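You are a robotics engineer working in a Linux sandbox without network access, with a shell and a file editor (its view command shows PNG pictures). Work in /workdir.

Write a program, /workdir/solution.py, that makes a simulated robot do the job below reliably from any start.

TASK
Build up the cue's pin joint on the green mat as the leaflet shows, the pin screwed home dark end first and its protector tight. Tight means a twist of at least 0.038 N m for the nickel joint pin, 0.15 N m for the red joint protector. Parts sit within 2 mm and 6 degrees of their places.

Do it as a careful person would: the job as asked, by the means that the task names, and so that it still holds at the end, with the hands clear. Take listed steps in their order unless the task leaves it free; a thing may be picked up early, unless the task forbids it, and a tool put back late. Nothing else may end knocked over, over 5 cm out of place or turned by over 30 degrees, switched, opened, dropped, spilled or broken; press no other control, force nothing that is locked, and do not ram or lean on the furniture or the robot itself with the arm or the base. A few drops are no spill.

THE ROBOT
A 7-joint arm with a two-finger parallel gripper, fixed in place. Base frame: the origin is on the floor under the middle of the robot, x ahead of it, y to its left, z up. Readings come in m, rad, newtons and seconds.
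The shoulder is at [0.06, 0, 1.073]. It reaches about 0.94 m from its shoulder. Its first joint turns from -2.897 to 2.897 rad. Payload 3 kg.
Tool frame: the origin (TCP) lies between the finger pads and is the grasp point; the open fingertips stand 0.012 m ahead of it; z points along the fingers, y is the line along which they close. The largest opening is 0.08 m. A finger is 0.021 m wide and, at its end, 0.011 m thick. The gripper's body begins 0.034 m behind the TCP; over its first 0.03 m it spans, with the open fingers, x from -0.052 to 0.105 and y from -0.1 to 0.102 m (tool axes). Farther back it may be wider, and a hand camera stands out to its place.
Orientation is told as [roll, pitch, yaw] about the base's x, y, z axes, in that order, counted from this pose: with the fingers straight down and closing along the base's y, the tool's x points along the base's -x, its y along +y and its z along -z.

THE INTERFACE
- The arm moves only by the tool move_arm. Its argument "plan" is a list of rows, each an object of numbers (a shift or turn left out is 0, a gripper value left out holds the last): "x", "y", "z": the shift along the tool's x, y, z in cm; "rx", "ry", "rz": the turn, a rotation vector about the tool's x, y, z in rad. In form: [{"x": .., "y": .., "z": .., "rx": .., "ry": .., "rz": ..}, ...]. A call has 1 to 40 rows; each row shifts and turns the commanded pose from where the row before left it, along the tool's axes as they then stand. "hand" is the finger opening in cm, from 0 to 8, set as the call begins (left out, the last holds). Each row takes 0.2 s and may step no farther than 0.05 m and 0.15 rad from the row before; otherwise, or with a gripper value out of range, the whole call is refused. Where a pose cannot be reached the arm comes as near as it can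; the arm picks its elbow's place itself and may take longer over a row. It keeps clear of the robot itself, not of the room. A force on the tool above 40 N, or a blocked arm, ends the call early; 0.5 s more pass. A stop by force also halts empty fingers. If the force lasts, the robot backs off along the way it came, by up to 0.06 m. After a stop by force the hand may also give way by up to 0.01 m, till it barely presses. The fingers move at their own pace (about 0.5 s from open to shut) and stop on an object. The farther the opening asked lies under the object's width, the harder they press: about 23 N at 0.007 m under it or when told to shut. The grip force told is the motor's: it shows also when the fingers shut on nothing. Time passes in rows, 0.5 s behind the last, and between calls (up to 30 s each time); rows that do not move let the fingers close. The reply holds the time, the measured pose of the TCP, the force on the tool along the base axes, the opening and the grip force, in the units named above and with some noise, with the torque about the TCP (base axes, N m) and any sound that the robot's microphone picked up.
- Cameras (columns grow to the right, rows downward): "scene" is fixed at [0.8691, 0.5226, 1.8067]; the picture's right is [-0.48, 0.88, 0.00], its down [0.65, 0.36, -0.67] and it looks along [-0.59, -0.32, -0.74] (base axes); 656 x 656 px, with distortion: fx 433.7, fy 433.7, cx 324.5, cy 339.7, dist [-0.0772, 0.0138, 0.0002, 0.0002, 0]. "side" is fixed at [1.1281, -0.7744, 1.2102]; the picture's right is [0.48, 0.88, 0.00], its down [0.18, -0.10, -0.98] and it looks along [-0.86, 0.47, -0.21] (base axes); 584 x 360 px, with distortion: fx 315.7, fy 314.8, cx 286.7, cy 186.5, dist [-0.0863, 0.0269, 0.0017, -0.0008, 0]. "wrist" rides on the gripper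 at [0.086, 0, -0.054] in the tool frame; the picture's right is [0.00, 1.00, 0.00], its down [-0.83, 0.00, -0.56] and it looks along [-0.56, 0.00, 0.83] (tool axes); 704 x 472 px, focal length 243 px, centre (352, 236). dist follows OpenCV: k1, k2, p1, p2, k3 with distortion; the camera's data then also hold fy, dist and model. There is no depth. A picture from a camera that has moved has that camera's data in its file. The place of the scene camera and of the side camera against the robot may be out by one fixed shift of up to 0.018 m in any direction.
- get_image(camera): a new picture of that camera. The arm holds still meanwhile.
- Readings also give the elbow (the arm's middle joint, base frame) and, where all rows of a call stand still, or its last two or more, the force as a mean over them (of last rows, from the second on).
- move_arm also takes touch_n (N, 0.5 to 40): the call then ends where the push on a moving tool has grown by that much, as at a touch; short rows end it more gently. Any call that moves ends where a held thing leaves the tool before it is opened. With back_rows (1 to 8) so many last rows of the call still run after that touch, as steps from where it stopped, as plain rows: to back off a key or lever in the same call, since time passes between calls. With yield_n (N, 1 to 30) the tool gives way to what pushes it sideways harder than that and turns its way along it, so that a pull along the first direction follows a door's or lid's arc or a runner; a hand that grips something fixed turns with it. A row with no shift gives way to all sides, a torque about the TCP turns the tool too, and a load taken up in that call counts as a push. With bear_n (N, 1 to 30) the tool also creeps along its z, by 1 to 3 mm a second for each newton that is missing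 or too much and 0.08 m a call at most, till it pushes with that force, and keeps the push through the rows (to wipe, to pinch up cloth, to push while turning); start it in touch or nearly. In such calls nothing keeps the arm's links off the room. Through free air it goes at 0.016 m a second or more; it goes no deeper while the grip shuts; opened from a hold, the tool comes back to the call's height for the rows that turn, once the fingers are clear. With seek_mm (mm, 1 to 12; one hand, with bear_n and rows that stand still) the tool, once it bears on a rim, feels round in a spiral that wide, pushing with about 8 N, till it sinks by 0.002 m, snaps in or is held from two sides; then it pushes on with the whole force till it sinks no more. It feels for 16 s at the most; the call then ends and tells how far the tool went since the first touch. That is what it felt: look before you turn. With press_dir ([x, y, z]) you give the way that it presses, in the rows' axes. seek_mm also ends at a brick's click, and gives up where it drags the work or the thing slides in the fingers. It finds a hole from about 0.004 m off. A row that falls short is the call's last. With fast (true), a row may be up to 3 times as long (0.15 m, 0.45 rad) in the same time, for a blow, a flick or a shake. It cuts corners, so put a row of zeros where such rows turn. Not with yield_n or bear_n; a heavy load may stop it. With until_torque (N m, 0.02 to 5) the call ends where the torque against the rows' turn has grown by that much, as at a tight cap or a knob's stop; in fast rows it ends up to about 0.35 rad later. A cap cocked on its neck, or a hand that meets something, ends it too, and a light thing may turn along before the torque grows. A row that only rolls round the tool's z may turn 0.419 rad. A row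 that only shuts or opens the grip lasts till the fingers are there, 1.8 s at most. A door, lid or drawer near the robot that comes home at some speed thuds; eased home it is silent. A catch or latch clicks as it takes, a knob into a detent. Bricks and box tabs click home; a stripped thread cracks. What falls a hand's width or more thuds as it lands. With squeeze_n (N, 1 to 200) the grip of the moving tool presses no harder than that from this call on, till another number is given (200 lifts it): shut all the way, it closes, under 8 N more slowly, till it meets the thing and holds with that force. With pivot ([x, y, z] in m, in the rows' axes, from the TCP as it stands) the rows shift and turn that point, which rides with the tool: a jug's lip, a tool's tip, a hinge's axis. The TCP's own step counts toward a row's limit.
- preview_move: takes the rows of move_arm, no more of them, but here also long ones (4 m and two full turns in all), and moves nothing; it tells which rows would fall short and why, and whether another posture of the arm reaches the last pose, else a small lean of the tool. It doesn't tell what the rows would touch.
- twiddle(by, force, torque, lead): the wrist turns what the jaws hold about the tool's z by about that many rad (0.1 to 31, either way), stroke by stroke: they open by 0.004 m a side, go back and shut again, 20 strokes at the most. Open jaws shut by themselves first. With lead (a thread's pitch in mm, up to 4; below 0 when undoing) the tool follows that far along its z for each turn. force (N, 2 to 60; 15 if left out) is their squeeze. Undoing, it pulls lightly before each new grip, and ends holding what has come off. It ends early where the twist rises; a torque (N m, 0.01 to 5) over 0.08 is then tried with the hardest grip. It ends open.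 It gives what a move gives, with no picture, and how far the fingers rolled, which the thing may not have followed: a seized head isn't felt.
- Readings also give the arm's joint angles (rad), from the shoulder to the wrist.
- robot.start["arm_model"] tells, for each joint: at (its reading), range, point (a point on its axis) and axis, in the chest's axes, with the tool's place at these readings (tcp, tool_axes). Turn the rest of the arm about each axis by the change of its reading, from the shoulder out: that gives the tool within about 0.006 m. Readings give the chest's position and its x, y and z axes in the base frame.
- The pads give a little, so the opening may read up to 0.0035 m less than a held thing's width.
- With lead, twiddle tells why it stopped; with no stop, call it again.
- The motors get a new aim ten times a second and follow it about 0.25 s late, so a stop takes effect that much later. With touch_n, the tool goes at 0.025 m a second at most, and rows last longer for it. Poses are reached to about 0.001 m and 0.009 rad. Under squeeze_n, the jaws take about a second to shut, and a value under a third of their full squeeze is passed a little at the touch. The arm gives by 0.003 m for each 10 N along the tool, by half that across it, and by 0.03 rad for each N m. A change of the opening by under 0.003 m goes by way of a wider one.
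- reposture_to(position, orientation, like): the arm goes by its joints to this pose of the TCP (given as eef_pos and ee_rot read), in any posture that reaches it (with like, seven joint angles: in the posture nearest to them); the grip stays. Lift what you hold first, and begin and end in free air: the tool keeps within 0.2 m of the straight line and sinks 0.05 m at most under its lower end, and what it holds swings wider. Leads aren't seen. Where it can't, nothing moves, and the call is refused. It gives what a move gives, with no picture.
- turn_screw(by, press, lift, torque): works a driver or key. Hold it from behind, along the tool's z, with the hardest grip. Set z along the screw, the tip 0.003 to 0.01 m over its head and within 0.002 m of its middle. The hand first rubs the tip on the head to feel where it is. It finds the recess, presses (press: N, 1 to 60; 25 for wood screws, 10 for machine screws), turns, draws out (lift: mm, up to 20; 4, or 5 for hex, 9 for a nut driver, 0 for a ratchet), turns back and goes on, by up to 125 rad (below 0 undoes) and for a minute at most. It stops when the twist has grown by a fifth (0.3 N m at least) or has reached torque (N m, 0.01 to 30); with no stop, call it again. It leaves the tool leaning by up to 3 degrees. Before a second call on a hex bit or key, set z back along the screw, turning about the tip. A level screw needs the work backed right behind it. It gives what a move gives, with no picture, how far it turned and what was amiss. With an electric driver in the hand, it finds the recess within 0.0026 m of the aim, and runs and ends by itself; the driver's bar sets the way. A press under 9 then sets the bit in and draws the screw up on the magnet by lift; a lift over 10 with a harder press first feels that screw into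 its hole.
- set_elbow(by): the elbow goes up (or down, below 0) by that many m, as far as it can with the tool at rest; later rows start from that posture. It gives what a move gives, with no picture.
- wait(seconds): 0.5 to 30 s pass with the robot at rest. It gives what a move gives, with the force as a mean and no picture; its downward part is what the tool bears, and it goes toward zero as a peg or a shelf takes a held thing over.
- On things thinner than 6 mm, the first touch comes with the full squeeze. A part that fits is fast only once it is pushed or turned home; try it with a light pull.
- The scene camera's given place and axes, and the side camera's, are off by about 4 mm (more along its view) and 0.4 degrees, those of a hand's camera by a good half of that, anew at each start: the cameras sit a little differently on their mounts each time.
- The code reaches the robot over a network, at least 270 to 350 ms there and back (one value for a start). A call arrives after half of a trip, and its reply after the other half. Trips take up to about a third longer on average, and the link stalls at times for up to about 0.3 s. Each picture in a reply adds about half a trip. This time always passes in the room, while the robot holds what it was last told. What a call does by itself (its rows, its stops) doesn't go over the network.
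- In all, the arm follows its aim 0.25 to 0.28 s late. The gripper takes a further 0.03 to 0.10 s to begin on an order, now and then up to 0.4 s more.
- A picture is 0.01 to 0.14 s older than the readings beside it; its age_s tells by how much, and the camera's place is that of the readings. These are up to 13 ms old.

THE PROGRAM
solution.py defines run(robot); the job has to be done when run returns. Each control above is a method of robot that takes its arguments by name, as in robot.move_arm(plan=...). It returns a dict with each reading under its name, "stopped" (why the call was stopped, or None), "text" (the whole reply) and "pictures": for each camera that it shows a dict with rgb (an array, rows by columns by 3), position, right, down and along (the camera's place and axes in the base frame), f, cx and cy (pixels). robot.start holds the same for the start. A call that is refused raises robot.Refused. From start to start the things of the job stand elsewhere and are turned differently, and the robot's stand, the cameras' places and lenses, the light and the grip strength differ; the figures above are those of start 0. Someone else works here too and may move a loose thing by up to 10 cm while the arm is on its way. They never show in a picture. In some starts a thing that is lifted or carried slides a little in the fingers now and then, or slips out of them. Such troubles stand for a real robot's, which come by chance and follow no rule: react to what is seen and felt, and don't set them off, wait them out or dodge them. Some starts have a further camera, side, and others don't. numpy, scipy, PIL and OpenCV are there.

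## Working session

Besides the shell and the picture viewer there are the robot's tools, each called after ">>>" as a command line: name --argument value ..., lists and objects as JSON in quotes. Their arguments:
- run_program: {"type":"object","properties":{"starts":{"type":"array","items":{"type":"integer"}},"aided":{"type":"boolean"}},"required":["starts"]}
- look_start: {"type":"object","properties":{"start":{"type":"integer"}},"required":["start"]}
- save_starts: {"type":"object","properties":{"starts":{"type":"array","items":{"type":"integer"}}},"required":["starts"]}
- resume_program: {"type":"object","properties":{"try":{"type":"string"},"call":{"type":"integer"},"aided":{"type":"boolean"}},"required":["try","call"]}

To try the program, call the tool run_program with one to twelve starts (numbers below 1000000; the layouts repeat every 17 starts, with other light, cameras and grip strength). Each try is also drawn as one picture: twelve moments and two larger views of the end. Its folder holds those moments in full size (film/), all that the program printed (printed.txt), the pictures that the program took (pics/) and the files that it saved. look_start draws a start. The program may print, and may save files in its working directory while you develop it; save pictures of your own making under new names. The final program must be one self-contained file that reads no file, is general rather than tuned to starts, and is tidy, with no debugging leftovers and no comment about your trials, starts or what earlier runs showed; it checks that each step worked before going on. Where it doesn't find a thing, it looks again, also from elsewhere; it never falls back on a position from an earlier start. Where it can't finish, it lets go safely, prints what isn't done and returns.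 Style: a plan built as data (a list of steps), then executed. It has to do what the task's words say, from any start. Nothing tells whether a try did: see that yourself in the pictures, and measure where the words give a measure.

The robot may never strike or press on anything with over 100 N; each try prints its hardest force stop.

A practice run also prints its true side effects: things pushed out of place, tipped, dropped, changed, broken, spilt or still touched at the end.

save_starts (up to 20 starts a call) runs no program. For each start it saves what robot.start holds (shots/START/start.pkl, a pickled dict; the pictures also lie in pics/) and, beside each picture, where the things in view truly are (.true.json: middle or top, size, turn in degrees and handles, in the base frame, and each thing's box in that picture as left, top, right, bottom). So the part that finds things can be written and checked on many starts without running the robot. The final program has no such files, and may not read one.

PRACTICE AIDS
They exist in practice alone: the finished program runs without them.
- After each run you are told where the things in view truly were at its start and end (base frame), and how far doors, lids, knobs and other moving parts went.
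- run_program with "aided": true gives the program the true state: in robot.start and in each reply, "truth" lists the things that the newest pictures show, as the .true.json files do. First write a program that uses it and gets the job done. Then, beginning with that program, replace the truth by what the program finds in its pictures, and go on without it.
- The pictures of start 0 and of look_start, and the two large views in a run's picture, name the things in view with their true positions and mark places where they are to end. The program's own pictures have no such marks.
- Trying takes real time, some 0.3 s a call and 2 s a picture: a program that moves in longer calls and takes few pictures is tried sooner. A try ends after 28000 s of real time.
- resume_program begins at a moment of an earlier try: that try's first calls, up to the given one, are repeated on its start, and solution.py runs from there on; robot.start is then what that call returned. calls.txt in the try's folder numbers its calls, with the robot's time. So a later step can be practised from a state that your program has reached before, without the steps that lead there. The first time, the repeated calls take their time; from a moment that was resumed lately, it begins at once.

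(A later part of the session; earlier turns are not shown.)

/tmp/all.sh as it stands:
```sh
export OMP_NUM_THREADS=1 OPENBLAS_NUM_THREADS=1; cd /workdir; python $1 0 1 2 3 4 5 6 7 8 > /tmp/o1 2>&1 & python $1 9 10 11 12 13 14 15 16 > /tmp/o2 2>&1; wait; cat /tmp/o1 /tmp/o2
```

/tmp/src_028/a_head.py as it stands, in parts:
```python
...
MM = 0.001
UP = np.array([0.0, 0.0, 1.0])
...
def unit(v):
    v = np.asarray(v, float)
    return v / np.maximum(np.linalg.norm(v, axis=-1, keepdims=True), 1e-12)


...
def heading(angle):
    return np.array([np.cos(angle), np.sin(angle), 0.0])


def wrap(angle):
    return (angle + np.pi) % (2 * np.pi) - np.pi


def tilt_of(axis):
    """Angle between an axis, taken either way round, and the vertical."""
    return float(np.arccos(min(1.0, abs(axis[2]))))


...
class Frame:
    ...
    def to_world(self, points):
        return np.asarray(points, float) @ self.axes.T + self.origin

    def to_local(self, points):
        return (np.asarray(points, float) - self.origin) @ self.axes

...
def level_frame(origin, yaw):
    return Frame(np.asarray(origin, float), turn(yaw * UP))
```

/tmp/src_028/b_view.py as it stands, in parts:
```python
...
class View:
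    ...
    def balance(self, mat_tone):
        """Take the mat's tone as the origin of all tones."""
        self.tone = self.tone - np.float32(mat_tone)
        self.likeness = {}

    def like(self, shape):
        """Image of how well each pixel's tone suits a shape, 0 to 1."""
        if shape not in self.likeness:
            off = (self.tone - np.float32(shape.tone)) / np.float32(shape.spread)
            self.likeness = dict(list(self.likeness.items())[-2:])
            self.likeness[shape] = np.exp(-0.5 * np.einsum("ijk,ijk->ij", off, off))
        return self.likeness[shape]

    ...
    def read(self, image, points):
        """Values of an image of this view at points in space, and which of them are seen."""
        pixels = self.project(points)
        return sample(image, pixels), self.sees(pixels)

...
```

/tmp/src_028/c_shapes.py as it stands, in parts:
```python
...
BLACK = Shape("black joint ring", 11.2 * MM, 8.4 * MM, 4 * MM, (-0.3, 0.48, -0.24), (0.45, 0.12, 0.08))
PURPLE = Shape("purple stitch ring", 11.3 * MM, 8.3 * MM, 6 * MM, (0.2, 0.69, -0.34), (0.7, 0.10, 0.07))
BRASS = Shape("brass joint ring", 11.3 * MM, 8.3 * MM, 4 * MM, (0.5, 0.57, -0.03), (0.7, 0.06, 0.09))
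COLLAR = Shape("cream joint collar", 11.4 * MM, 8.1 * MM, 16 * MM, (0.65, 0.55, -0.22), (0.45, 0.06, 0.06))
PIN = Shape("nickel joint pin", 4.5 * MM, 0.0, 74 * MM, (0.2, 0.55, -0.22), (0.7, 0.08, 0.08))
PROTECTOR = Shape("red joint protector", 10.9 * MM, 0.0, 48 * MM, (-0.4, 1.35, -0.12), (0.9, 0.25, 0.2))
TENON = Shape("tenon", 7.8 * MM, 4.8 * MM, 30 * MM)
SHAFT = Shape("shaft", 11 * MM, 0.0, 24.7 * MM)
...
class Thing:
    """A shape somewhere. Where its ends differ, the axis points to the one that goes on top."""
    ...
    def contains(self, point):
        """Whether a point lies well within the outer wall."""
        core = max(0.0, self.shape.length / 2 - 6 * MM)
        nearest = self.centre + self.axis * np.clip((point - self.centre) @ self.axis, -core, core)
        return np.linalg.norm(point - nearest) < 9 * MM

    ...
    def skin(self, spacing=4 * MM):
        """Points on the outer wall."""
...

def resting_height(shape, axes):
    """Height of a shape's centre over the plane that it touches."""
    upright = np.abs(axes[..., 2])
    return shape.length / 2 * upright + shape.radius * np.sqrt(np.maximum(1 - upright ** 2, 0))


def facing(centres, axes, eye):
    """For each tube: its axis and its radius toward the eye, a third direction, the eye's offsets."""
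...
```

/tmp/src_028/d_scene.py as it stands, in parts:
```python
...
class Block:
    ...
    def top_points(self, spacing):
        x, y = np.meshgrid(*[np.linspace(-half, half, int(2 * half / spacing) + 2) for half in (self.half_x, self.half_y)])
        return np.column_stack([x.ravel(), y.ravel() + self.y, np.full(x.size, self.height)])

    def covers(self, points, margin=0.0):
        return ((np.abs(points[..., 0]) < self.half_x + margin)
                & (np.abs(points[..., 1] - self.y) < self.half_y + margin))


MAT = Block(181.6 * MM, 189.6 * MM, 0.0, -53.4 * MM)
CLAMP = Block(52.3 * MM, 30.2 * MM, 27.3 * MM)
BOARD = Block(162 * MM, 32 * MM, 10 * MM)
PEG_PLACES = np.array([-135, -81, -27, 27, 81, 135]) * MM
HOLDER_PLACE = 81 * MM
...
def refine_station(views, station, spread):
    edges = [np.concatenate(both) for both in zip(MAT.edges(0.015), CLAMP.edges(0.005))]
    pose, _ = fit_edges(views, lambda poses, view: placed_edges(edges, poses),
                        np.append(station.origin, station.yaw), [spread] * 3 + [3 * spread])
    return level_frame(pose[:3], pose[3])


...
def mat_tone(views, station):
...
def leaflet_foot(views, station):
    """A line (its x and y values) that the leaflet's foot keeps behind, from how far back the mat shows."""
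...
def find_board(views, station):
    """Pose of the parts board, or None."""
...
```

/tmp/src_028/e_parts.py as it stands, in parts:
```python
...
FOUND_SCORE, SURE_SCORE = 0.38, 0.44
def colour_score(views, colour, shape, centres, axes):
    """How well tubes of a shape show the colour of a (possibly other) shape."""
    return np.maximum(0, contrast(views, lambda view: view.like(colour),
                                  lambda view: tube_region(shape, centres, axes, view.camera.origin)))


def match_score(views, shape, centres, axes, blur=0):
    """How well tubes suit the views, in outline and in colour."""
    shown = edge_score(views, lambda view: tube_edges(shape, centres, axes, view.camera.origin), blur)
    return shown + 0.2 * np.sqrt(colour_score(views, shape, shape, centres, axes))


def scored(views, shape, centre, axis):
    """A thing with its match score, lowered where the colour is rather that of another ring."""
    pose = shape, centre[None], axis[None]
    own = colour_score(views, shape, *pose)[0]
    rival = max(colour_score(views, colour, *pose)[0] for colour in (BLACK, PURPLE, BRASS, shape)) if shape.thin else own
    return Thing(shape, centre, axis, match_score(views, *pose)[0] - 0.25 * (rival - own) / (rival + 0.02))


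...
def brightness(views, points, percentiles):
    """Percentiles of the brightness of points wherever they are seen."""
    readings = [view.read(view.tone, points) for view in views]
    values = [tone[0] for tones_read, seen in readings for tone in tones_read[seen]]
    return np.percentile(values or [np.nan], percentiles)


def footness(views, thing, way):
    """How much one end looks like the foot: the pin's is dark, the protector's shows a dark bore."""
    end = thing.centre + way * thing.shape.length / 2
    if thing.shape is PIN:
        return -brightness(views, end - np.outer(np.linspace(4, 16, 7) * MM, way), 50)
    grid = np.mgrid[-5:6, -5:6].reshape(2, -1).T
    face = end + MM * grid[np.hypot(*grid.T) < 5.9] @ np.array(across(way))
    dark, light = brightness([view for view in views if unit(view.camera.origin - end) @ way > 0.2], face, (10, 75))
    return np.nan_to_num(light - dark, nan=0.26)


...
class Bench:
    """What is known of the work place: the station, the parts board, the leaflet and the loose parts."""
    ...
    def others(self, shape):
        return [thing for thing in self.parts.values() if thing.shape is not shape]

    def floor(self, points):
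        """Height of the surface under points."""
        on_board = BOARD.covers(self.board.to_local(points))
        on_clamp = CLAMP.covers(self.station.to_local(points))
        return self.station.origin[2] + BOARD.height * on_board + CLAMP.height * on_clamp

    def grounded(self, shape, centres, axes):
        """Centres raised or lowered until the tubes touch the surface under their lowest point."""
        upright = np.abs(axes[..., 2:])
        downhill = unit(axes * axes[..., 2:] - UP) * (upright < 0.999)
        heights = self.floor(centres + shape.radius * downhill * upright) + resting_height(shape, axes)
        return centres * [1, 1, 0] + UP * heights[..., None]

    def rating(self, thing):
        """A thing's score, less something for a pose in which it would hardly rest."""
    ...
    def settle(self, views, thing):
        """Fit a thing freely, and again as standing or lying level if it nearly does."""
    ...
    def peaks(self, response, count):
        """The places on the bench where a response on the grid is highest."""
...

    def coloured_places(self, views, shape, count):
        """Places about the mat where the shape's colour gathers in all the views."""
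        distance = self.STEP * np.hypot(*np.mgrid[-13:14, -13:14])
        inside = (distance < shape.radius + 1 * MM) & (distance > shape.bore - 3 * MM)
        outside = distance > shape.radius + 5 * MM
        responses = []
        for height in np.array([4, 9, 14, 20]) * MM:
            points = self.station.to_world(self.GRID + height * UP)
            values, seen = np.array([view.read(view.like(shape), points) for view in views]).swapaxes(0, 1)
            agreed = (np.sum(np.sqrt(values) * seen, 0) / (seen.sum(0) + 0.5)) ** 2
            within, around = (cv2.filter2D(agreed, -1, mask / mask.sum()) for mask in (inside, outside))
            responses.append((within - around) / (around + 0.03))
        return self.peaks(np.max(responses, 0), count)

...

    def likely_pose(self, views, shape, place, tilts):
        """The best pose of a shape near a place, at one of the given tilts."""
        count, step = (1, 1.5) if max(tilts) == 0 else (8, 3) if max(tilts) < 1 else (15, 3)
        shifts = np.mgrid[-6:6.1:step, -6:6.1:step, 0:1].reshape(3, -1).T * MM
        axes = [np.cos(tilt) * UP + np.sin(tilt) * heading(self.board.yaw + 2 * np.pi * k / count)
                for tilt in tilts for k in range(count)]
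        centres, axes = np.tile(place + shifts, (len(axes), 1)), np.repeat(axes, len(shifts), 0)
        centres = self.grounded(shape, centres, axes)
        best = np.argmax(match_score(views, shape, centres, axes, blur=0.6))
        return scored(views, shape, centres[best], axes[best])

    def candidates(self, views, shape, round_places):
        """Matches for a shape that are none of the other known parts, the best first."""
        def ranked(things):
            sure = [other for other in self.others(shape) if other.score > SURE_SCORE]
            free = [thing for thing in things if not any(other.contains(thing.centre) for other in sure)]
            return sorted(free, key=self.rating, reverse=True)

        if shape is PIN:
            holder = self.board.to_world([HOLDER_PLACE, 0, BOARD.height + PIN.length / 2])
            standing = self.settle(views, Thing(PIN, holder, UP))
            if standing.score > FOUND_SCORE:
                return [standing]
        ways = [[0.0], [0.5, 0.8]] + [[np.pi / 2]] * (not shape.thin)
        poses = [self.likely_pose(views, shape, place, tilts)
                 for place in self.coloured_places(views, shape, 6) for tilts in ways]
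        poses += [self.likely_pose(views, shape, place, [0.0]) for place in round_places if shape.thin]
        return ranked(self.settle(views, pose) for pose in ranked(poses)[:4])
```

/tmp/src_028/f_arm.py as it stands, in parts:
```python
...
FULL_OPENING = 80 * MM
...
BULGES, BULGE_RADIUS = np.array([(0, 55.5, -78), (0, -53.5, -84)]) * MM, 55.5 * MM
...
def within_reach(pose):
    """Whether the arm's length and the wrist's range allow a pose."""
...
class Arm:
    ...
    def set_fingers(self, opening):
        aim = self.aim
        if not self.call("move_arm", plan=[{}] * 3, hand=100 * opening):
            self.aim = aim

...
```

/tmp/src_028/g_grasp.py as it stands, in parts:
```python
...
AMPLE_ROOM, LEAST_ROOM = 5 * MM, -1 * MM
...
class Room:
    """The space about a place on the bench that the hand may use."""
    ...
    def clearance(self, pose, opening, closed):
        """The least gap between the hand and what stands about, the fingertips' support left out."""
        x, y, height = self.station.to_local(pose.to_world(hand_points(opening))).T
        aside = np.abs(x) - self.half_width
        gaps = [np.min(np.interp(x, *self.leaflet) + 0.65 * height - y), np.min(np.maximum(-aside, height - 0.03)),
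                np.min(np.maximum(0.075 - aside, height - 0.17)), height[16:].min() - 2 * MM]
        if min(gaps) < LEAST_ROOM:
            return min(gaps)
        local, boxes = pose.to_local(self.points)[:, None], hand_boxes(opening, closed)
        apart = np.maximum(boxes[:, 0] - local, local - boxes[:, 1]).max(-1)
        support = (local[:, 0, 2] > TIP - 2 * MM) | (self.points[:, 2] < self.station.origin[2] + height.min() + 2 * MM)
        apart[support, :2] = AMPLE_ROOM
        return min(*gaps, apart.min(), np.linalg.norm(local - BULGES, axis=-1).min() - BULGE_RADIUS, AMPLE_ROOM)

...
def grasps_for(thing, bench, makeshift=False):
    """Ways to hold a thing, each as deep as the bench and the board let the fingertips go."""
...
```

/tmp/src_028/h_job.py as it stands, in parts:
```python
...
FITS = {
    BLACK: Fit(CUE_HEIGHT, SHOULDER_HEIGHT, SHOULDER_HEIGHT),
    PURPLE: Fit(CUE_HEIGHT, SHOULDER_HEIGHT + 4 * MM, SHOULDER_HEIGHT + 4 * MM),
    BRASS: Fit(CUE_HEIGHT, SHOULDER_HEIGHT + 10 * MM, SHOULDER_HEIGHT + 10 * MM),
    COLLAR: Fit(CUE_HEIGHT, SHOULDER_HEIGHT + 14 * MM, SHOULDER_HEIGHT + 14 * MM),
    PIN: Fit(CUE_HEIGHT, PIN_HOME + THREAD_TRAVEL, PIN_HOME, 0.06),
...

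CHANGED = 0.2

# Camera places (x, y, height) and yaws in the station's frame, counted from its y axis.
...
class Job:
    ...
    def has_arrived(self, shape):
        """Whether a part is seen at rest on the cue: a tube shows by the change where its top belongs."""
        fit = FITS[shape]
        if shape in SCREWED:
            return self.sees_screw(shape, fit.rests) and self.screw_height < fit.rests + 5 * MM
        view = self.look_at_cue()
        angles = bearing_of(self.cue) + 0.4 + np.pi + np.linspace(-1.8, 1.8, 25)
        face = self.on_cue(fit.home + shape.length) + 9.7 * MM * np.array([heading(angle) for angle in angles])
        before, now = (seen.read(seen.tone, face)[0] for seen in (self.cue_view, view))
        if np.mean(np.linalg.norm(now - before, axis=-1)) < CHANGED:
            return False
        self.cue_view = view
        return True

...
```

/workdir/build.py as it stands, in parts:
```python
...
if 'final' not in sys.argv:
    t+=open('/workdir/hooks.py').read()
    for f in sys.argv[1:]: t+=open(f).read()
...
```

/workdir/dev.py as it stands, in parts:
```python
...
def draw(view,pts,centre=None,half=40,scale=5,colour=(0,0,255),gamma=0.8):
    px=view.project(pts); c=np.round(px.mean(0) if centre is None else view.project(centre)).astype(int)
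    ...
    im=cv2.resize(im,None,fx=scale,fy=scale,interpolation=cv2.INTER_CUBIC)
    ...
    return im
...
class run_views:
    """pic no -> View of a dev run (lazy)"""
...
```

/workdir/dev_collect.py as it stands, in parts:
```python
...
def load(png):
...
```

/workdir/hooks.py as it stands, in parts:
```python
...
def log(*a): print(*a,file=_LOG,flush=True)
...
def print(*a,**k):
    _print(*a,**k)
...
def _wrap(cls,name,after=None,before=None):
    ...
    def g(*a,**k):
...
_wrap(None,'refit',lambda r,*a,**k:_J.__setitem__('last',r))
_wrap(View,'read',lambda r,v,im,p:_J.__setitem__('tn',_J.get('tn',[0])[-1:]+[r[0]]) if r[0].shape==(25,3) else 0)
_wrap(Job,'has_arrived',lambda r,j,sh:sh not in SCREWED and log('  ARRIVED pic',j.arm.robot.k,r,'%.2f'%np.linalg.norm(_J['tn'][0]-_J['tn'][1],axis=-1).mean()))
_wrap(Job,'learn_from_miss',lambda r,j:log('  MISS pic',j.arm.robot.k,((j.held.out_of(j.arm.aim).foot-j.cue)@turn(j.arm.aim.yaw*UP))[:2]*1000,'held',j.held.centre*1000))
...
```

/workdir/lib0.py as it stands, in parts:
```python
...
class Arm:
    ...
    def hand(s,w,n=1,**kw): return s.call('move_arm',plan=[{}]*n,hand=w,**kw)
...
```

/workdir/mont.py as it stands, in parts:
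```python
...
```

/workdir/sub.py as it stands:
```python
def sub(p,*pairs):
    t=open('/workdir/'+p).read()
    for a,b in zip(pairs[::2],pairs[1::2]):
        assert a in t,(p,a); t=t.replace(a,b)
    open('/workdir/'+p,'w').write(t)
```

```bash
cd /workdir && python - <<'EOF'
from sub import sub
sub('src/h_job.py',
"""CHANGED = 0.2
""","""CHANGED = 0.135
""",
"""        before, now = (seen.read(seen.tone, face)[0] for seen in (self.cue_view, view))
        if np.mean(np.linalg.norm(now - before, axis=-1)) < CHANGED:
""","""        change, exposure = (view.read(view.tone, points)[0] - self.cue_view.read(self.cue_view.tone, points)[0]
                            for points in (face, self.station.to_world(CLAMP.top_points(6 * MM))))
        if np.mean(np.linalg.norm((change - np.median(exposure, 0)) * [0.4, 1, 1], axis=-1)) < CHANGED:
""")
sub('src/f_arm.py',"hand=100 * opening)","hand=100 * min(opening, FULL_OPENING))")
sub('hooks.py',"""_wrap(View,'read',lambda r,v,im,p:_J.__setitem__('tn',_J.get('tn',[0])[-1:]+[r[0]]) if r[0].shape==(25,3) else 0)""",
"""_wrap(View,'read',lambda r,v,im,p:_J.__setitem__('tn',_J.get('tn',[0])[-3:]+[r[0]]) if r[0].ndim==2 and r[0].shape[1]==3 else 0)""",
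"""np.linalg.norm(_J['tn'][0]-_J['tn'][1],axis=-1).mean()""","""np.linalg.norm((_J['tn'][0]-_J['tn'][1]-np.median(_J['tn'][2]-_J['tn'][3],0))*[.4,1,1],axis=-1).mean()""")
EOF
cat >> dev.py <<'EOF'
def surveys_of(run):
    """(pic, views, bench, {name: (station place mm, tilt)}) for each survey of a dev run"""
    import re
    V=run_views(run); L=open(run+'/log.txt').read().split('\n'); st=None
    for i,l in enumerate(L):
        if not l.startswith('SURVEY'): continue
        k=int(l.split()[2]); first=st is None; ks=range(k-8,k-3) if first else range(k-4,k+1)
        where={m[0][-3:]:(np.array(m[1].split(),float),m[2]) for m in re.findall(r'(\w+)\[(.*?)\]/(\w+)',L[i+1])}
        def make(ks=ks,l=l):
            views=[V[n] for n in ks]; o=np.array(re.findall(r'\[(.*?)\]',l)[0].split(),float)*MM
            s=refine_station(views,level_frame(o,views[2].hand.yaw-np.pi/2),2*MM); tone=mat_tone(views,s); [v.balance(tone) for v in views]
            return views,Bench(s,find_board(views[1:]+views[:1],s),leaflet_foot(views,s))
        st=1; yield k,make,where
EOF
cat > /tmp/pv.py <<'EOF'
exec(open('/workdir/dev.py').read())
rows=[]
for run,pick in (('runs/028_start56',0),('runs/028_start67',0),('runs/028_start53',1),('runs/028_start53',2)):
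    S=[s for s in surveys_of(run) if 'nic' in s[2]]; k,make,w=S[pick]; views,B=make(); c=B.station.to_world(w['nic'][0]*MM)
    print(run,k,w['nic']); rows.append(np.hstack([draw(v,c[None],c,half=45,scale=3,gamma=0.8) for v in views]))
cv2.imwrite('v/pins.png',np.vstack(rows))
EOF
python /tmp/pv.py
```

```text
runs/028_start56 55 (array([  77., -190.,   20.]), '116')
runs/028_start67 61 (array([  5., -26.,  66.]), '0')
runs/028_start53 87 (array([-38., -96.,   6.]), '90')
runs/028_start53 102 (array([ 51., -93.,   6.]), '90')
```

View /workdir/v/pins.png

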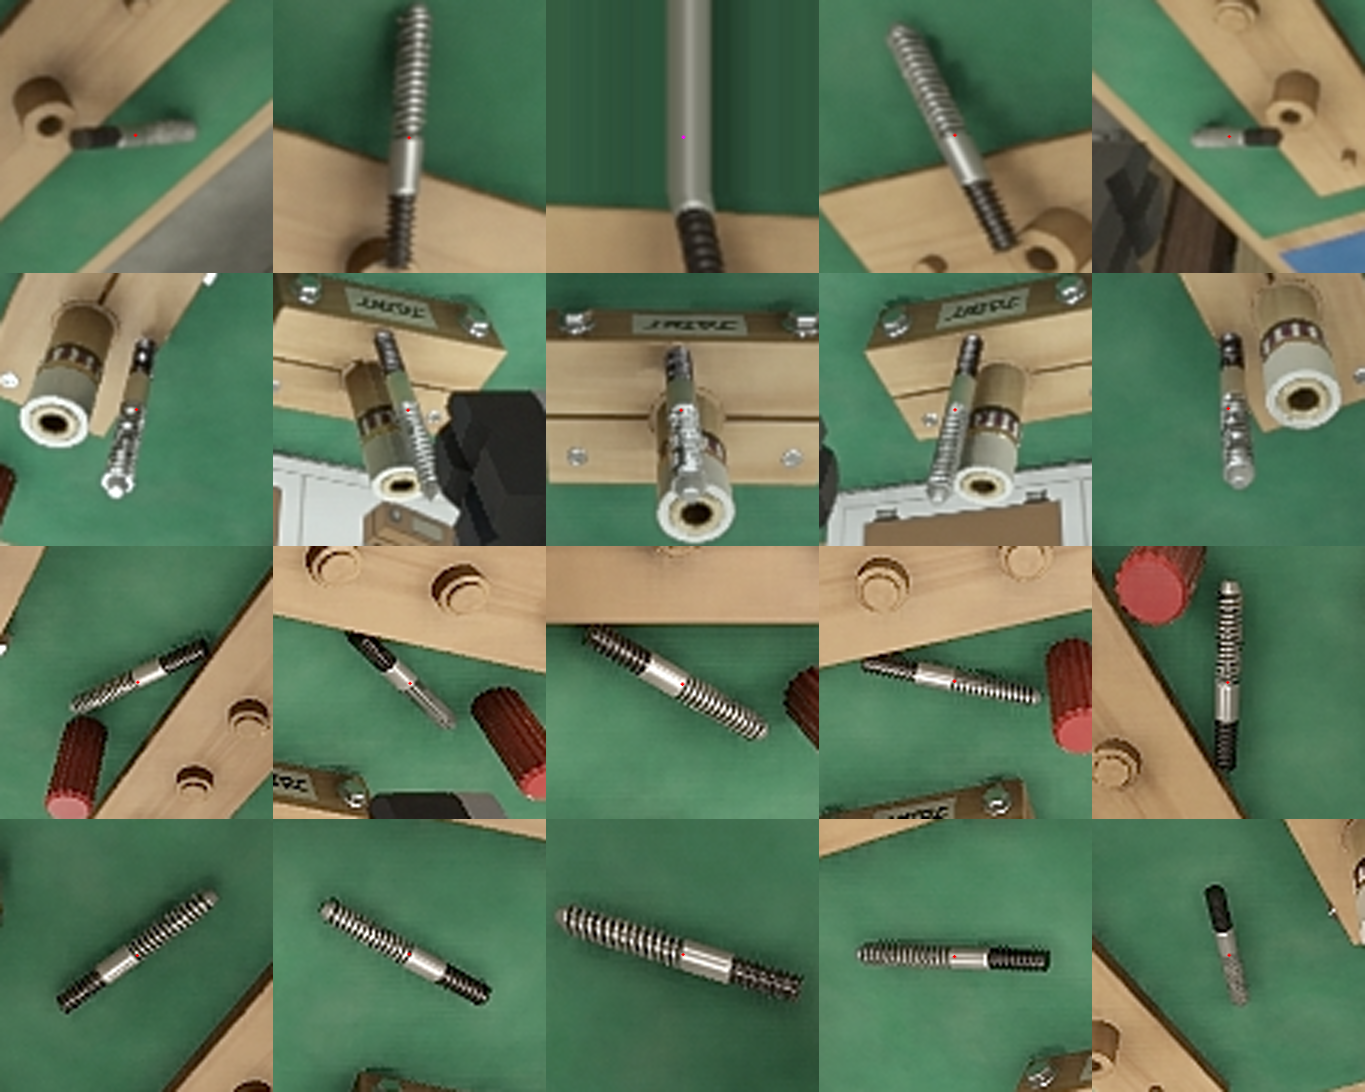

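```bash
cd /workdir && python - <<'EOF'
from sub import sub
sub('src/e_parts.py',
'''        """Centres raised or lowered until the tubes touch the surface under their lowest point."""
        upright = np.abs(axes[..., 2:])
        downhill = unit(axes * axes[..., 2:] - UP) * (upright < 0.999)
        heights = self.floor(centres + shape.radius * downhill * upright) + resting_height(shape, axes)
        return centres * [1, 1, 0] + UP * heights[..., None]
''','''        """Centres raised or lowered until the tubes' undersides touch the surface."""
        downhill = unit(axes * axes[..., 2:] - UP) * (np.abs(axes[..., 2:]) < 0.999)
        undersides = [centres + shape.radius * downhill + share * shape.length * axes
                      for share in np.linspace(-0.5, 0.5, 2 + int(shape.length / (10 * MM)))]
        return centres + UP * np.max([self.floor(points) - points[..., 2] for points in undersides], 0)[..., None]
''',
'''    """How much one end looks like the foot: the pin's is dark, the protector's shows a dark bore."""''',
'''    """How much one end looks like the foot: the pin's is dark up to a bright band, the protector's shows a bore."""''',
'''        return -brightness(views, end - np.outer(np.linspace(4, 16, 7) * MM, way), 50)
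''','''        tip, band = (brightness(views, end - np.outer(np.linspace(*span, 7) * MM, way), 50)
                     for span in ((4, 17), (25, 34)))
        return band - tip
''')
sub('src/c_shapes.py','''def resting_height(shape, axes):
    """Height of a shape's centre over the plane that it touches."""
    upright = np.abs(axes[..., 2])
    return shape.length / 2 * upright + shape.radius * np.sqrt(np.maximum(1 - upright ** 2, 0))


''','')
EOF
grep -n resting_height src/*.py hooks.py
cat > /tmp/pr.py <<'EOF'
exec(open('/workdir/dev.py').read())
for run in ['runs/028_start%d'%s for s in (56,67,53,57,60)]:
  for k,make,w in [s for s in surveys_of(run) if 'nic' in s[2]][:3]:
    views,B=make(); c=B.station.to_world(w['nic'][0]*MM); shape=PIN; self=B; line=''
    distance = self.STEP * np.hypot(*np.mgrid[-13:14, -13:14])
    inside = (distance < shape.radius + 1 * MM) & (distance > shape.bore - 3 * MM)
    outside = distance > shape.radius + 5 * MM
    R={}
    for height in (4,9,14,20,35,50,65,80):
        points = self.station.to_world(self.GRID + height*MM * UP)
        values, seen = np.array([view.read(view.like(shape), points) for view in views]).swapaxes(0, 1)
        agreed = (np.sum(np.sqrt(values) * seen, 0) / (seen.sum(0) + 0.5)) ** 2
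        within, around = (cv2.filter2D(agreed, -1, mask / mask.sum()) for mask in (inside, outside))
        R[height]=(within - around) / (around + 0.03)
    for hs in ((4,9,14,20),(35,50,65,80)):
        P=B.peaks(np.max([R[h] for h in hs],0),12); d=[np.hypot(*(p-c)[:2])*1000 for p in P]
        line+=' | '+' '.join('%d:%.0f'%(i,x) for i,x in enumerate(d) if x<40)
    print(run,k,w['nic'],line,flush=True)
EOF
python /tmp/pr.py
```

```text
runs/028_start56 55 (array([  77., -190.,   20.]), '116')  | 0:22 3:4 | 3:35 4:34
runs/028_start56 65 (array([  77., -190.,   20.]), '116')  | 0:21 3:2 | 
runs/028_start56 75 (array([  77., -190.,   20.]), '116')  | 0:22 3:2 | 
runs/028_start67 61 (array([  5., -26.,  66.]), '0')  | 0:35 5:19 8:9 | 0:3 3:28
runs/028_start53 76 (array([ 40., -71.,  39.]), '0')  | 3:1 4:38 | 0:1
runs/028_start53 87 (array([-38., -96.,   6.]), '90')  | 4:30 5:7 6:12 11:29 | 
runs/028_start53 102 (array([ 51., -93.,   6.]), '90')  | 1:29 3:8 6:11 9:30 | 
runs/028_start57 63 (array([  38., -126.,   47.]), '0')  | 3:2 | 0:0
runs/028_start60 66 (array([ 25., -45.,  38.]), '0')  | 3:2 4:18 | 0:1 10:25
```

```bash
cd /workdir && python - <<'EOF'
from sub import sub
t=open('src/e_parts.py').read()
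a=t.index("    def likely_pose(");
t=t[:a]+'''    def likely_pose(self, views, shape, place, tilts):
        """The best pose of a shape near a place, at one of the given tilts."""
        count, step, reach = (1, 1.5, 6) if max(tilts) == 0 else (8, 3, 6) if max(tilts) < 1 else (15, 3, 6)
        slides = [0.0]
        if shape is PIN and count > 1:
            count, reach, slides = 40, 0, np.linspace(-0.4, 0.4, 9) * PIN.length
        shifts = np.mgrid[-reach:reach + 0.1:step, -reach:reach + 0.1:step, 0:1].reshape(3, -1).T * MM
        axes = [np.cos(tilt) * UP + np.sin(tilt) * heading(self.board.yaw + 2 * np.pi * k / count)
                for tilt in tilts for k in range(count)]
        poses = np.array([(place + shift + slide * axis, axis) for axis, shift, slide in product(axes, shifts, slides)])
        centres, axes = self.grounded(shape, poses[:, 0], poses[:, 1]), poses[:, 1]
        best = np.argmax(match_score(views, shape, centres, axes, blur=0.6 if reach else 1.5))
        return scored(views, shape, centres[best], axes[best])

    def candidates(self, views, shape, round_places):
        """Matches for a shape that are none of the other known parts, the best first."""
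        def ranked(things):
            sure = [other for other in self.others(shape) if other.score > SURE_SCORE]
            free = [thing for thing in things if not any(other.contains(thing.centre) for other in sure)]
            return sorted(free, key=self.rating, reverse=True)

        if shape is PIN:
            holder = self.board.to_world([HOLDER_PLACE, 0, BOARD.height + PIN.length / 2])
            standing = self.settle(views, Thing(PIN, holder, UP))
            if standing.score > FOUND_SCORE:
                return [standing]
            ways = [[np.pi / 2], [1.1, 1.25, 1.4]]
        else:
            ways = [[0.0], [0.5, 0.8]] + [[np.pi / 2]] * (not shape.thin)
        tries = list(product(self.coloured_places(views, shape, (4, 9, 14, 20), 6), ways))
        upright = round_places if shape.thin else self.coloured_places(views, shape, (35, 50, 65, 80), 2)
        tries += [(place, [0.0]) for place in upright]
        poses = [self.likely_pose(views, shape, place, tilts) for place, tilts in tries]
        return ranked(self.settle(views, pose) for pose in ranked(poses)[:4])
'''
open('src/e_parts.py','w').write(t)
sub('src/e_parts.py',
'''    def coloured_places(self, views, shape, count):
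        """Places about the mat where the shape's colour gathers in all the views."""''',
'''    def coloured_places(self, views, shape, heights, count):
        """Places about the mat where, at one of some heights in mm, the shape's colour gathers in all the views."""''',
'''        for height in np.array([4, 9, 14, 20]) * MM:
            points = self.station.to_world(self.GRID + height * UP)''','''        for height in heights:
            points = self.station.to_world(self.GRID + height * MM * UP)''',
'''    """A thing with its match score, lowered where the colour is rather that of another ring."""
    pose = shape, centre[None], axis[None]
    own = colour_score(views, shape, *pose)[0]
    rival = max(colour_score(views, colour, *pose)[0] for colour in (BLACK, PURPLE, BRASS, shape)) if shape.thin else own
    return Thing(shape, centre, axis, match_score(views, *pose)[0] - 0.25 * (rival - own) / (rival + 0.02))
''','''    """A thing with its match score, lowered for a ring of another ring's colour or a pin with no dark end."""
    pose = shape, centre[None], axis[None]
    thing = Thing(shape, centre, axis, match_score(views, *pose)[0])
    if shape.thin:
        own, *rivals = (colour_score(views, colour, *pose)[0] for colour in (shape, BLACK, PURPLE, BRASS))
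        thing.score -= 0.25 * (max(own, *rivals) - own) / (max(own, *rivals) + 0.02)
    elif shape is PIN and thing.lying:
        thing.score -= 0.3 * np.clip(0.7 - max(footness(views, thing, way) for way in (axis, -axis)), 0, 0.7)
    return thing
''',
'''        return band - tip
''','''        return np.nan_to_num(band - tip)
''',
"nan=0.26","nan=0.16")
EOF
cat > /tmp/pr.py <<'EOF'
exec(open('/workdir/dev.py').read())
for run in ['runs/028_start%d'%s for s in (56,67,53,57,60)]:
  for k,make,w in [s for s in surveys_of(run) if 'nic' in s[2]][:3]:
    views,B=make(); c=B.station.to_world(w['nic'][0]*MM); t0=time.time()
    C=B.candidates(views,PIN,[])
    print(run,k,w['nic'],' | '.join('e%.0f t%.0f r%.2f f%.2f/%.2f'%(np.linalg.norm(t.centre-c)*1000,np.degrees(tilt_of(t.axis)),B.rating(t),footness(views,t,t.axis),footness(views,t,-t.axis)) for t in C),'%.0fs'%(time.time()-t0),flush=True)
EOF
python /tmp/pr.py
```

```text
runs/028_start56 55 (array([  77., -190.,   20.]), '116') e2 t63 r0.63 f1.01/-0.01 | e2 t64 r0.63 f1.02/0.00 | e289 t90 r0.35 f0.02/0.08 | e270 t90 r0.30 f0.06/-0.01 4s
runs/028_start56 65 (array([  77., -190.,   20.]), '116') e2 t64 r0.64 f1.06/-0.03 | e2 t64 r0.63 f1.06/-0.04 | e272 t90 r0.33 f0.05/0.01 | e280 t74 r0.29 f-0.06/-0.11 3s
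runs/028_start56 75 (array([  77., -190.,   20.]), '116') e2 t64 r0.63 f0.98/-0.05 | e2 t64 r0.63 f0.98/-0.05 | e289 t75 r0.33 f-0.08/0.09 | e6 t75 r0.28 f0.02/-0.14 4s
runs/028_start67 61 (array([  5., -26.,  66.]), '0') e2 t0 r0.62 f-0.09/0.27 | e322 t90 r0.35 f0.08/0.09 | e312 t90 r0.33 f0.04/0.05 | e48 t82 r0.21 f0.33/-0.14 4s
runs/028_start53 76 (array([ 40., -71.,  39.]), '0') e2 t0 r0.66 f0.19/0.44 | e291 t90 r0.42 f0.11/0.13 | e264 t83 r0.39 f0.16/0.21 | e267 t90 r0.38 f0.17/0.03 4s
runs/028_start53 87 (array([-38., -96.,   6.]), '90') e2 t90 r0.68 f1.07/-0.03 | e2 t90 r0.68 f-0.01/1.07 | e2 t90 r0.68 f1.07/-0.03 | e2 t90 r0.68 f1.06/-0.02 4s
runs/028_start53 102 (array([ 51., -93.,   6.]), '90') e2 t90 r0.68 f0.99/0.05 | e2 t90 r0.68 f0.96/0.05 | e2 t90 r0.68 f0.99/0.05 | e2 t90 r0.68 f0.98/0.07 4s
runs/028_start57 63 (array([  38., -126.,   47.]), '0') e0 t0 r0.68 f-0.02/0.05 | e294 t71 r0.34 f-0.53/-0.01 | e316 t90 r0.27 f0.02/-0.06 | e132 t0 r0.26 f0.26/0.11 3s
runs/028_start60 66 (array([ 25., -45.,  38.]), '0') e1 t0 r0.63 f0.05/0.30 | e299 t90 r0.35 f0.07/0.07 | e279 t90 r0.32 f0.05/-0.06 | e62 t0 r0.28 f-0.00/0.20 4s
```

```bash
cd /workdir && python - <<'EOF'
from sub import sub
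sub('src/e_parts.py',"thing.score -= 0.3 * np.clip","thing.score -= 0.4 * np.clip")
sub('src/g_grasp.py',"""        return min(*gaps, apart.min(), np.linalg.norm(local - BULGES, axis=-1).min() - BULGE_RADIUS, AMPLE_ROOM)""",
"""        bulging = np.linalg.norm(local - BULGES, axis=-1) - BULGE_RADIUS
        return min(*gaps, apart.min(initial=AMPLE_ROOM), bulging.min(initial=AMPLE_ROOM))""")
EOF
cat > /tmp/mc2.py <<'EOF'
exec(open('/workdir/dev.py').read())
ST=pickle.load(open('stations.pkl','rb'))
SH=dict(black=BLACK,purple=PURPLE,brass=BRASS,cream=COLLAR,nickel=PIN,red=PROTECTOR)
F={**pickle.load(open('/tmp/found0.pkl','rb')),**pickle.load(open('/tmp/found9.pkl','rb'))}
bad=[]
for s in map(int,sys.argv[1:]):
    rng=np.random.default_rng(s+100); o,yw,bo,by,tone=ST[s]; B=Bench(level_frame(o,yw),level_frame(bo,by),pickle.load(open('leaflets.pkl','rb'))[s]); t0=time.time()
    for k,sh in SH.items(): B.parts[sh]=Thing(sh,*F[s,k])
    cue=[Thing(SHAFT,o+UP*.04,UP),Thing(TENON,o+UP*.067,UP)]; line=''
    for k,sh in SH.items():
        home=B.parts.pop(sh).centre
        for lying in ([0] if sh.thin else [1] if sh is PIN else [0,1]):
            n=0
            while n<8:
                ax=heading(rng.uniform(0,7)) if lying else UP
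                p=home+heading(rng.uniform(0,7))*rng.uniform(.03,.1) if n%2 else home+(o-home)*rng.uniform(0,1)+rng.normal(0,.03,3)
                c=B.grounded(sh,p,ax); t=Thing(sh,c,ax)
                R=Room(B,B.others(sh)+cue,t.centre); sk=t.skin(); loc=B.station.to_local(sk)
                if (loc[:,1]>np.interp(loc[:,0],*B.leaflet)).any() or np.ptp(B.floor(sk))>0 or not MAT.covers(loc).all(): continue
                P=R.points[R.points[:,2]>B.floor(c)+1*MM]
                if len(P) and np.linalg.norm(P[:,None,:2]-sk[::3,:2],axis=-1).min()<1.5*MM or any(np.hypot(*(q.centre-c)[:2])<12*MM for q in B.others(sh)+cue): continue
                if min(np.hypot(*(B.board.to_world([x,0,0])-c)[:2]) for x in PEG_PLACES)<12*MM: continue
                n+=1; res='N'
                for mk in (False,True):
                    G=list(grasps_for(t,B,mk))
                    if R.ranked(G,2*sh.radius-2*MM): res='M' if mk else 'D'; break
                fix=''
                if res=='N':
                    G=[*grasps_for(t,B),*G]; bad.append((s,k,c,ax))
                    for q in B.others(sh):
                        if np.linalg.norm(q.centre-c)<.15 and Room(B,[x for x in B.others(sh) if x is not q]+cue,c).ranked(G,2*sh.radius-2*MM): fix+=' '+q.shape.name[:3]
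                    if not fix and Room(B,cue,c).ranked(G,2*sh.radius-2*MM): fix=' several'
                print(s,k,lying,res,'%.0f %.0f %.2f'%(*B.station.to_local(c)[:2]*1000,np.arctan2(*(ax@B.station.axes)[1::-1])),'board %.0f %.0f'%(*B.board.to_local(c)[:2]*1000,),fix,flush=True)
        if sh is not PROTECTOR: cue.append(Thing(sh,o+UP*(FITS[sh].home+sh.length/2),UP))
pickle.dump(bad,open('/tmp/bad%s.pkl'%sys.argv[1],'wb'))
EOF
(time bash /tmp/all.sh /tmp/mc2.py > /tmp/mc.out) 2>&1 | grep real; awk '{print $2,$3,$4}' /tmp/mc.out | sort | uniq -c | paste - - - -; grep ' N ' /tmp/mc.out
```

```text
Still running in the background as job /tmp/bash_jobs.1000/60ad2acaa4cb (pid 15677).
```

```bash
cat /tmp/bash_jobs.1000/60ad2acaa4cb/stdout /tmp/bash_jobs.1000/60ad2acaa4cb/stderr
```

```text
real	11m17.074s
    125 black 0 D	      4 black 0 M	      7 black 0 N	    127 brass 0 D
      5 brass 0 M	      4 brass 0 N	    133 cream 0 D	      3 cream 0 N
    111 cream 1 D	     16 cream 1 M	      9 cream 1 N	     67 nickel 1 D
     48 nickel 1 M	     21 nickel 1 N	    128 purple 0 D	      4 purple 0 M
      4 purple 0 N	    130 red 0 D	      2 red 0 M	      4 red 0 N
     85 red 1 D	     38 red 1 M	     13 red 1 N	
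0 cream 1 N 37 -57 -2.62 board 38 94  nic
0 cream 1 N 30 -59 3.13 board 30 91  nic
0 nickel 1 N 30 -200 -3.10 board 30 -50 
1 cream 1 N 138 -181 -1.48 board 107 6 
2 black 0 N -25 15 0.00 board -25 165 
2 black 0 N 8 15 0.00 board 8 166 
2 purple 0 N -72 15 0.00 board -71 165 
2 nickel 1 N 109 -204 2.97 board 109 -54 
2 nickel 1 N 29 -46 3.13 board 30 104 
2 nickel 1 N 83 -103 -3.02 board 83 47 
2 red 1 N -74 6 1.17 board -73 157 
3 cream 1 N 24 -46 0.09 board 29 57 
3 cream 1 N -1 -49 -1.53 board 4 53  nic
3 nickel 1 N 23 74 2.57 board 26 176 
3 nickel 1 N 54 -37 3.13 board 59 67 
3 red 1 N 57 59 2.93 board 60 163 
4 brass 0 N -3 -12 0.00 board -62 80 
5 cream 1 N -51 -51 2.85 board -40 92 
5 nickel 1 N 84 -98 3.07 board 97 49 
5 red 0 N 170 114 0.00 board 177 263 
5 red 1 N 137 71 2.42 board 145 219 
5 red 1 N 44 80 3.02 board 52 226 
5 red 1 N 67 43 -1.20 board 76 189 
6 black 0 N 1 -45 0.00 board 39 108 
6 nickel 1 N -3 -101 3.06 board 34 53 
6 red 1 N 153 95 2.55 board 191 248 
6 red 1 N 41 64 -0.33 board 79 217 
7 nickel 1 N 28 -60 0.12 board 62 87 
8 cream 0 N 31 54 0.00 board 21 189 
8 cream 1 N 53 -133 -1.53 board 51 2 
8 cream 1 N 106 -147 -1.91 board 105 -9 
8 nickel 1 N 91 -185 0.15 board 92 -47 
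8 red 0 N 90 100 0.00 board 79 238 
8 red 0 N 120 82 0.00 board 109 220 
8 red 1 N 90 66 2.55 board 80 203 
8 red 1 N 134 94 0.54 board 122 233 
9 cream 0 N 43 44 0.00 board 10 207 
9 cream 1 N 165 7 -0.88 board 134 179 
9 nickel 1 N 43 -118 -0.29 board 21 46 
9 nickel 1 N 92 -114 -2.86 board 70 54 
9 nickel 1 N 76 -208 0.03 board 61 -41 
10 brass 0 N 27 -43 0.00 board 27 108 
10 nickel 1 N 143 -104 -0.13 board 143 47 
11 black 0 N 0 -43 0.00 board 0 107 
11 purple 0 N 1 -43 0.00 board 1 108  red
11 nickel 1 N 18 -53 0.29 board 18 98 
11 red 0 N 88 36 0.00 board 89 186 
11 red 1 N 77 38 0.46 board 77 189 
11 red 1 N -0 -44 0.04 board -0 106 
12 black 0 N 17 -90 0.00 board 23 55  bra nic
12 black 0 N 25 -44 0.00 board 30 102 
12 nickel 1 N 7 -39 3.09 board 12 106 
12 nickel 1 N 99 -195 3.13 board 106 -49 
12 nickel 1 N 136 -101 2.73 board 142 45 
13 black 0 N 31 -54 0.00 board 31 97  red
13 purple 0 N 8 -14 0.00 board 8 137 
13 brass 0 N -19 -56 0.00 board -19 95  red
13 cream 0 N -25 -43 0.00 board -25 107  red
14 brass 0 N 10 -45 0.00 board 11 105 
14 nickel 1 N 172 -141 1.59 board 173 9 
15 purple 0 N -11 61 0.00 board -11 207 
15 nickel 1 N 15 -99 3.04 board 22 48 
16 nickel 1 N 95 -131 -2.96 board 132 54 
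16 red 1 N -69 18 1.15 board -32 203 
16 red 1 N -89 73 -0.32 board -51 258 
```

```bash
cd /workdir && cat > /tmp/bad.py <<'EOF'
exec(open('/workdir/dev.py').read())
ST=pickle.load(open('stations.pkl','rb'))
SH=dict(black=BLACK,purple=PURPLE,brass=BRASS,cream=COLLAR,nickel=PIN,red=PROTECTOR)
F={**pickle.load(open('/tmp/found0.pkl','rb')),**pickle.load(open('/tmp/found9.pkl','rb'))}
BAD=pickle.load(open('/tmp/bad0.pkl','rb'))+pickle.load(open('/tmp/bad9.pkl','rb'))
def cases(which=None):
  for s,k,c,ax in BAD:
    if which and s not in which: continue
    o,yw,bo,by,tone=ST[s]; B=Bench(level_frame(o,yw),level_frame(bo,by),pickle.load(open('leaflets.pkl','rb'))[s])
    order=list(SH); i=order.index(k)
    for q in order[i+1:]: B.parts[SH[q]]=Thing(SH[q],*F[s,q])
    cue=[Thing(SHAFT,o+UP*.04,UP),Thing(TENON,o+UP*.067,UP)]+[Thing(SH[q],o+UP*(FITS[SH[q]].home+SH[q].length/2),UP) for q in order[:i]]
    t=Thing(SH[k],c,ax); yield s,k,t,B,Room(B,B.others(None)+cue,c)
EOF
cat > /tmp/b1.py <<'EOF'
exec(open('/tmp/bad.py').read())
LEAST_ROOM=-8*MM
for s,k,t,B,R in cases(list(map(int,sys.argv[1:]))):
    if t.lying: continue
    G=[g for g in [*grasps_for(t,B),*grasps_for(t,B,True)] if within_reach(g.pose) and g.opening<2*t.shape.radius+9*MM]
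    c=[R.clearance(g.pose,g.opening,2*t.shape.radius-2*MM) for g in G]
    if not G: print(s,k,'none'); continue
    g=G[np.argmax(c)]
    print(s,k,(B.station.to_local(t.centre)*1000).round(),'best %.1f yaw %.2f lean %.2f'%(max(c)*1000,wrap(g.pose.yaw-B.station.yaw-np.pi/2),np.arcsin(-g.pose.axes[2,0])),flush=True)
EOF
bash /tmp/all.sh /tmp/b1.py
```

```text
2 black [-25.  15.  29.] best -3.5 yaw 1.70 lean -0.45
2 black [ 8. 15. 29.] best -5.5 yaw -0.52 lean -0.15
2 purple [-72.  15.   3.] best -6.2 yaw -0.92 lean -0.00
4 brass [ -3. -12.  29.] best -1.3 yaw 2.88 lean -0.60
5 red none
6 black [  1. -45.   2.] best -3.2 yaw 2.75 lean -0.00
8 cream [31. 54.  8.] best -6.3 yaw -0.26 lean 0.15
8 red none
8 red [120.  82.  24.] best -6.2 yaw 2.49 lean -0.60
9 cream [43. 44.  8.] best -9.1 yaw -0.53 lean 0.35
10 brass [ 27. -43.   2.] best -4.4 yaw 0.13 lean -0.00
11 black [  0. -43.   2.] best -7.6 yaw 2.88 lean -0.00
11 purple [  1. -43.   3.] best -2.4 yaw 3.14 lean -0.15
11 red [88. 36. 24.] best -2.5 yaw -0.53 lean 0.30
12 black [ 17. -90.   2.] best -1.3 yaw 0.52 lean 0.30
12 black [ 25. -44.   2.] best -3.3 yaw -0.00 lean -0.00
13 black [ 31. -54.   2.] best -2.2 yaw 3.01 lean -0.00
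13 purple [  8. -14.  30.] best -1.7 yaw 0.52 lean 0.30
13 brass [-19. -56.   2.] best -1.1 yaw 0.13 lean -0.00
13 cream [-25. -43.   8.] best -2.1 yaw -0.00 lean 0.15
14 brass [ 10. -45.   2.] best -3.4 yaw 2.88 lean -0.00
15 purple [-11.  61.   3.] best -2.4 yaw -0.13 lean 0.15
--
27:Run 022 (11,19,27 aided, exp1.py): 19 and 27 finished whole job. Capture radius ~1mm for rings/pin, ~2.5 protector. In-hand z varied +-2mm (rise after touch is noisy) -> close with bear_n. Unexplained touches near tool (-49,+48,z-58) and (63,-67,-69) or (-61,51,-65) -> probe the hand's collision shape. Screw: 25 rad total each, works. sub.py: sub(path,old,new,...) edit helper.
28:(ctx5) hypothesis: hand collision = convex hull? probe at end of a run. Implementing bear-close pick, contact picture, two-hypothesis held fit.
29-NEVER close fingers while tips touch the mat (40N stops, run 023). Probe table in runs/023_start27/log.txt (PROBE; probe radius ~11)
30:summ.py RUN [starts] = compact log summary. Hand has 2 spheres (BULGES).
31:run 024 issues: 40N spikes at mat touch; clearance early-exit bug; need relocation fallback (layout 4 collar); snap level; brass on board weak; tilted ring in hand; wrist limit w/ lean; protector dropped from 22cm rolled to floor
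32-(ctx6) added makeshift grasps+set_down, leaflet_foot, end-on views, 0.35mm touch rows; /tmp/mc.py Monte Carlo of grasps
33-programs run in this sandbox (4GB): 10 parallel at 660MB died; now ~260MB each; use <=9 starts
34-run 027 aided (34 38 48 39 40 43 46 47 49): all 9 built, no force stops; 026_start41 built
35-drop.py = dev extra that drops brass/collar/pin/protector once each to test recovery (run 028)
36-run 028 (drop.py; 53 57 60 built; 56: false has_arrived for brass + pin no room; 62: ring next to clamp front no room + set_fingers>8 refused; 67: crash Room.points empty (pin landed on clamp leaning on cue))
```

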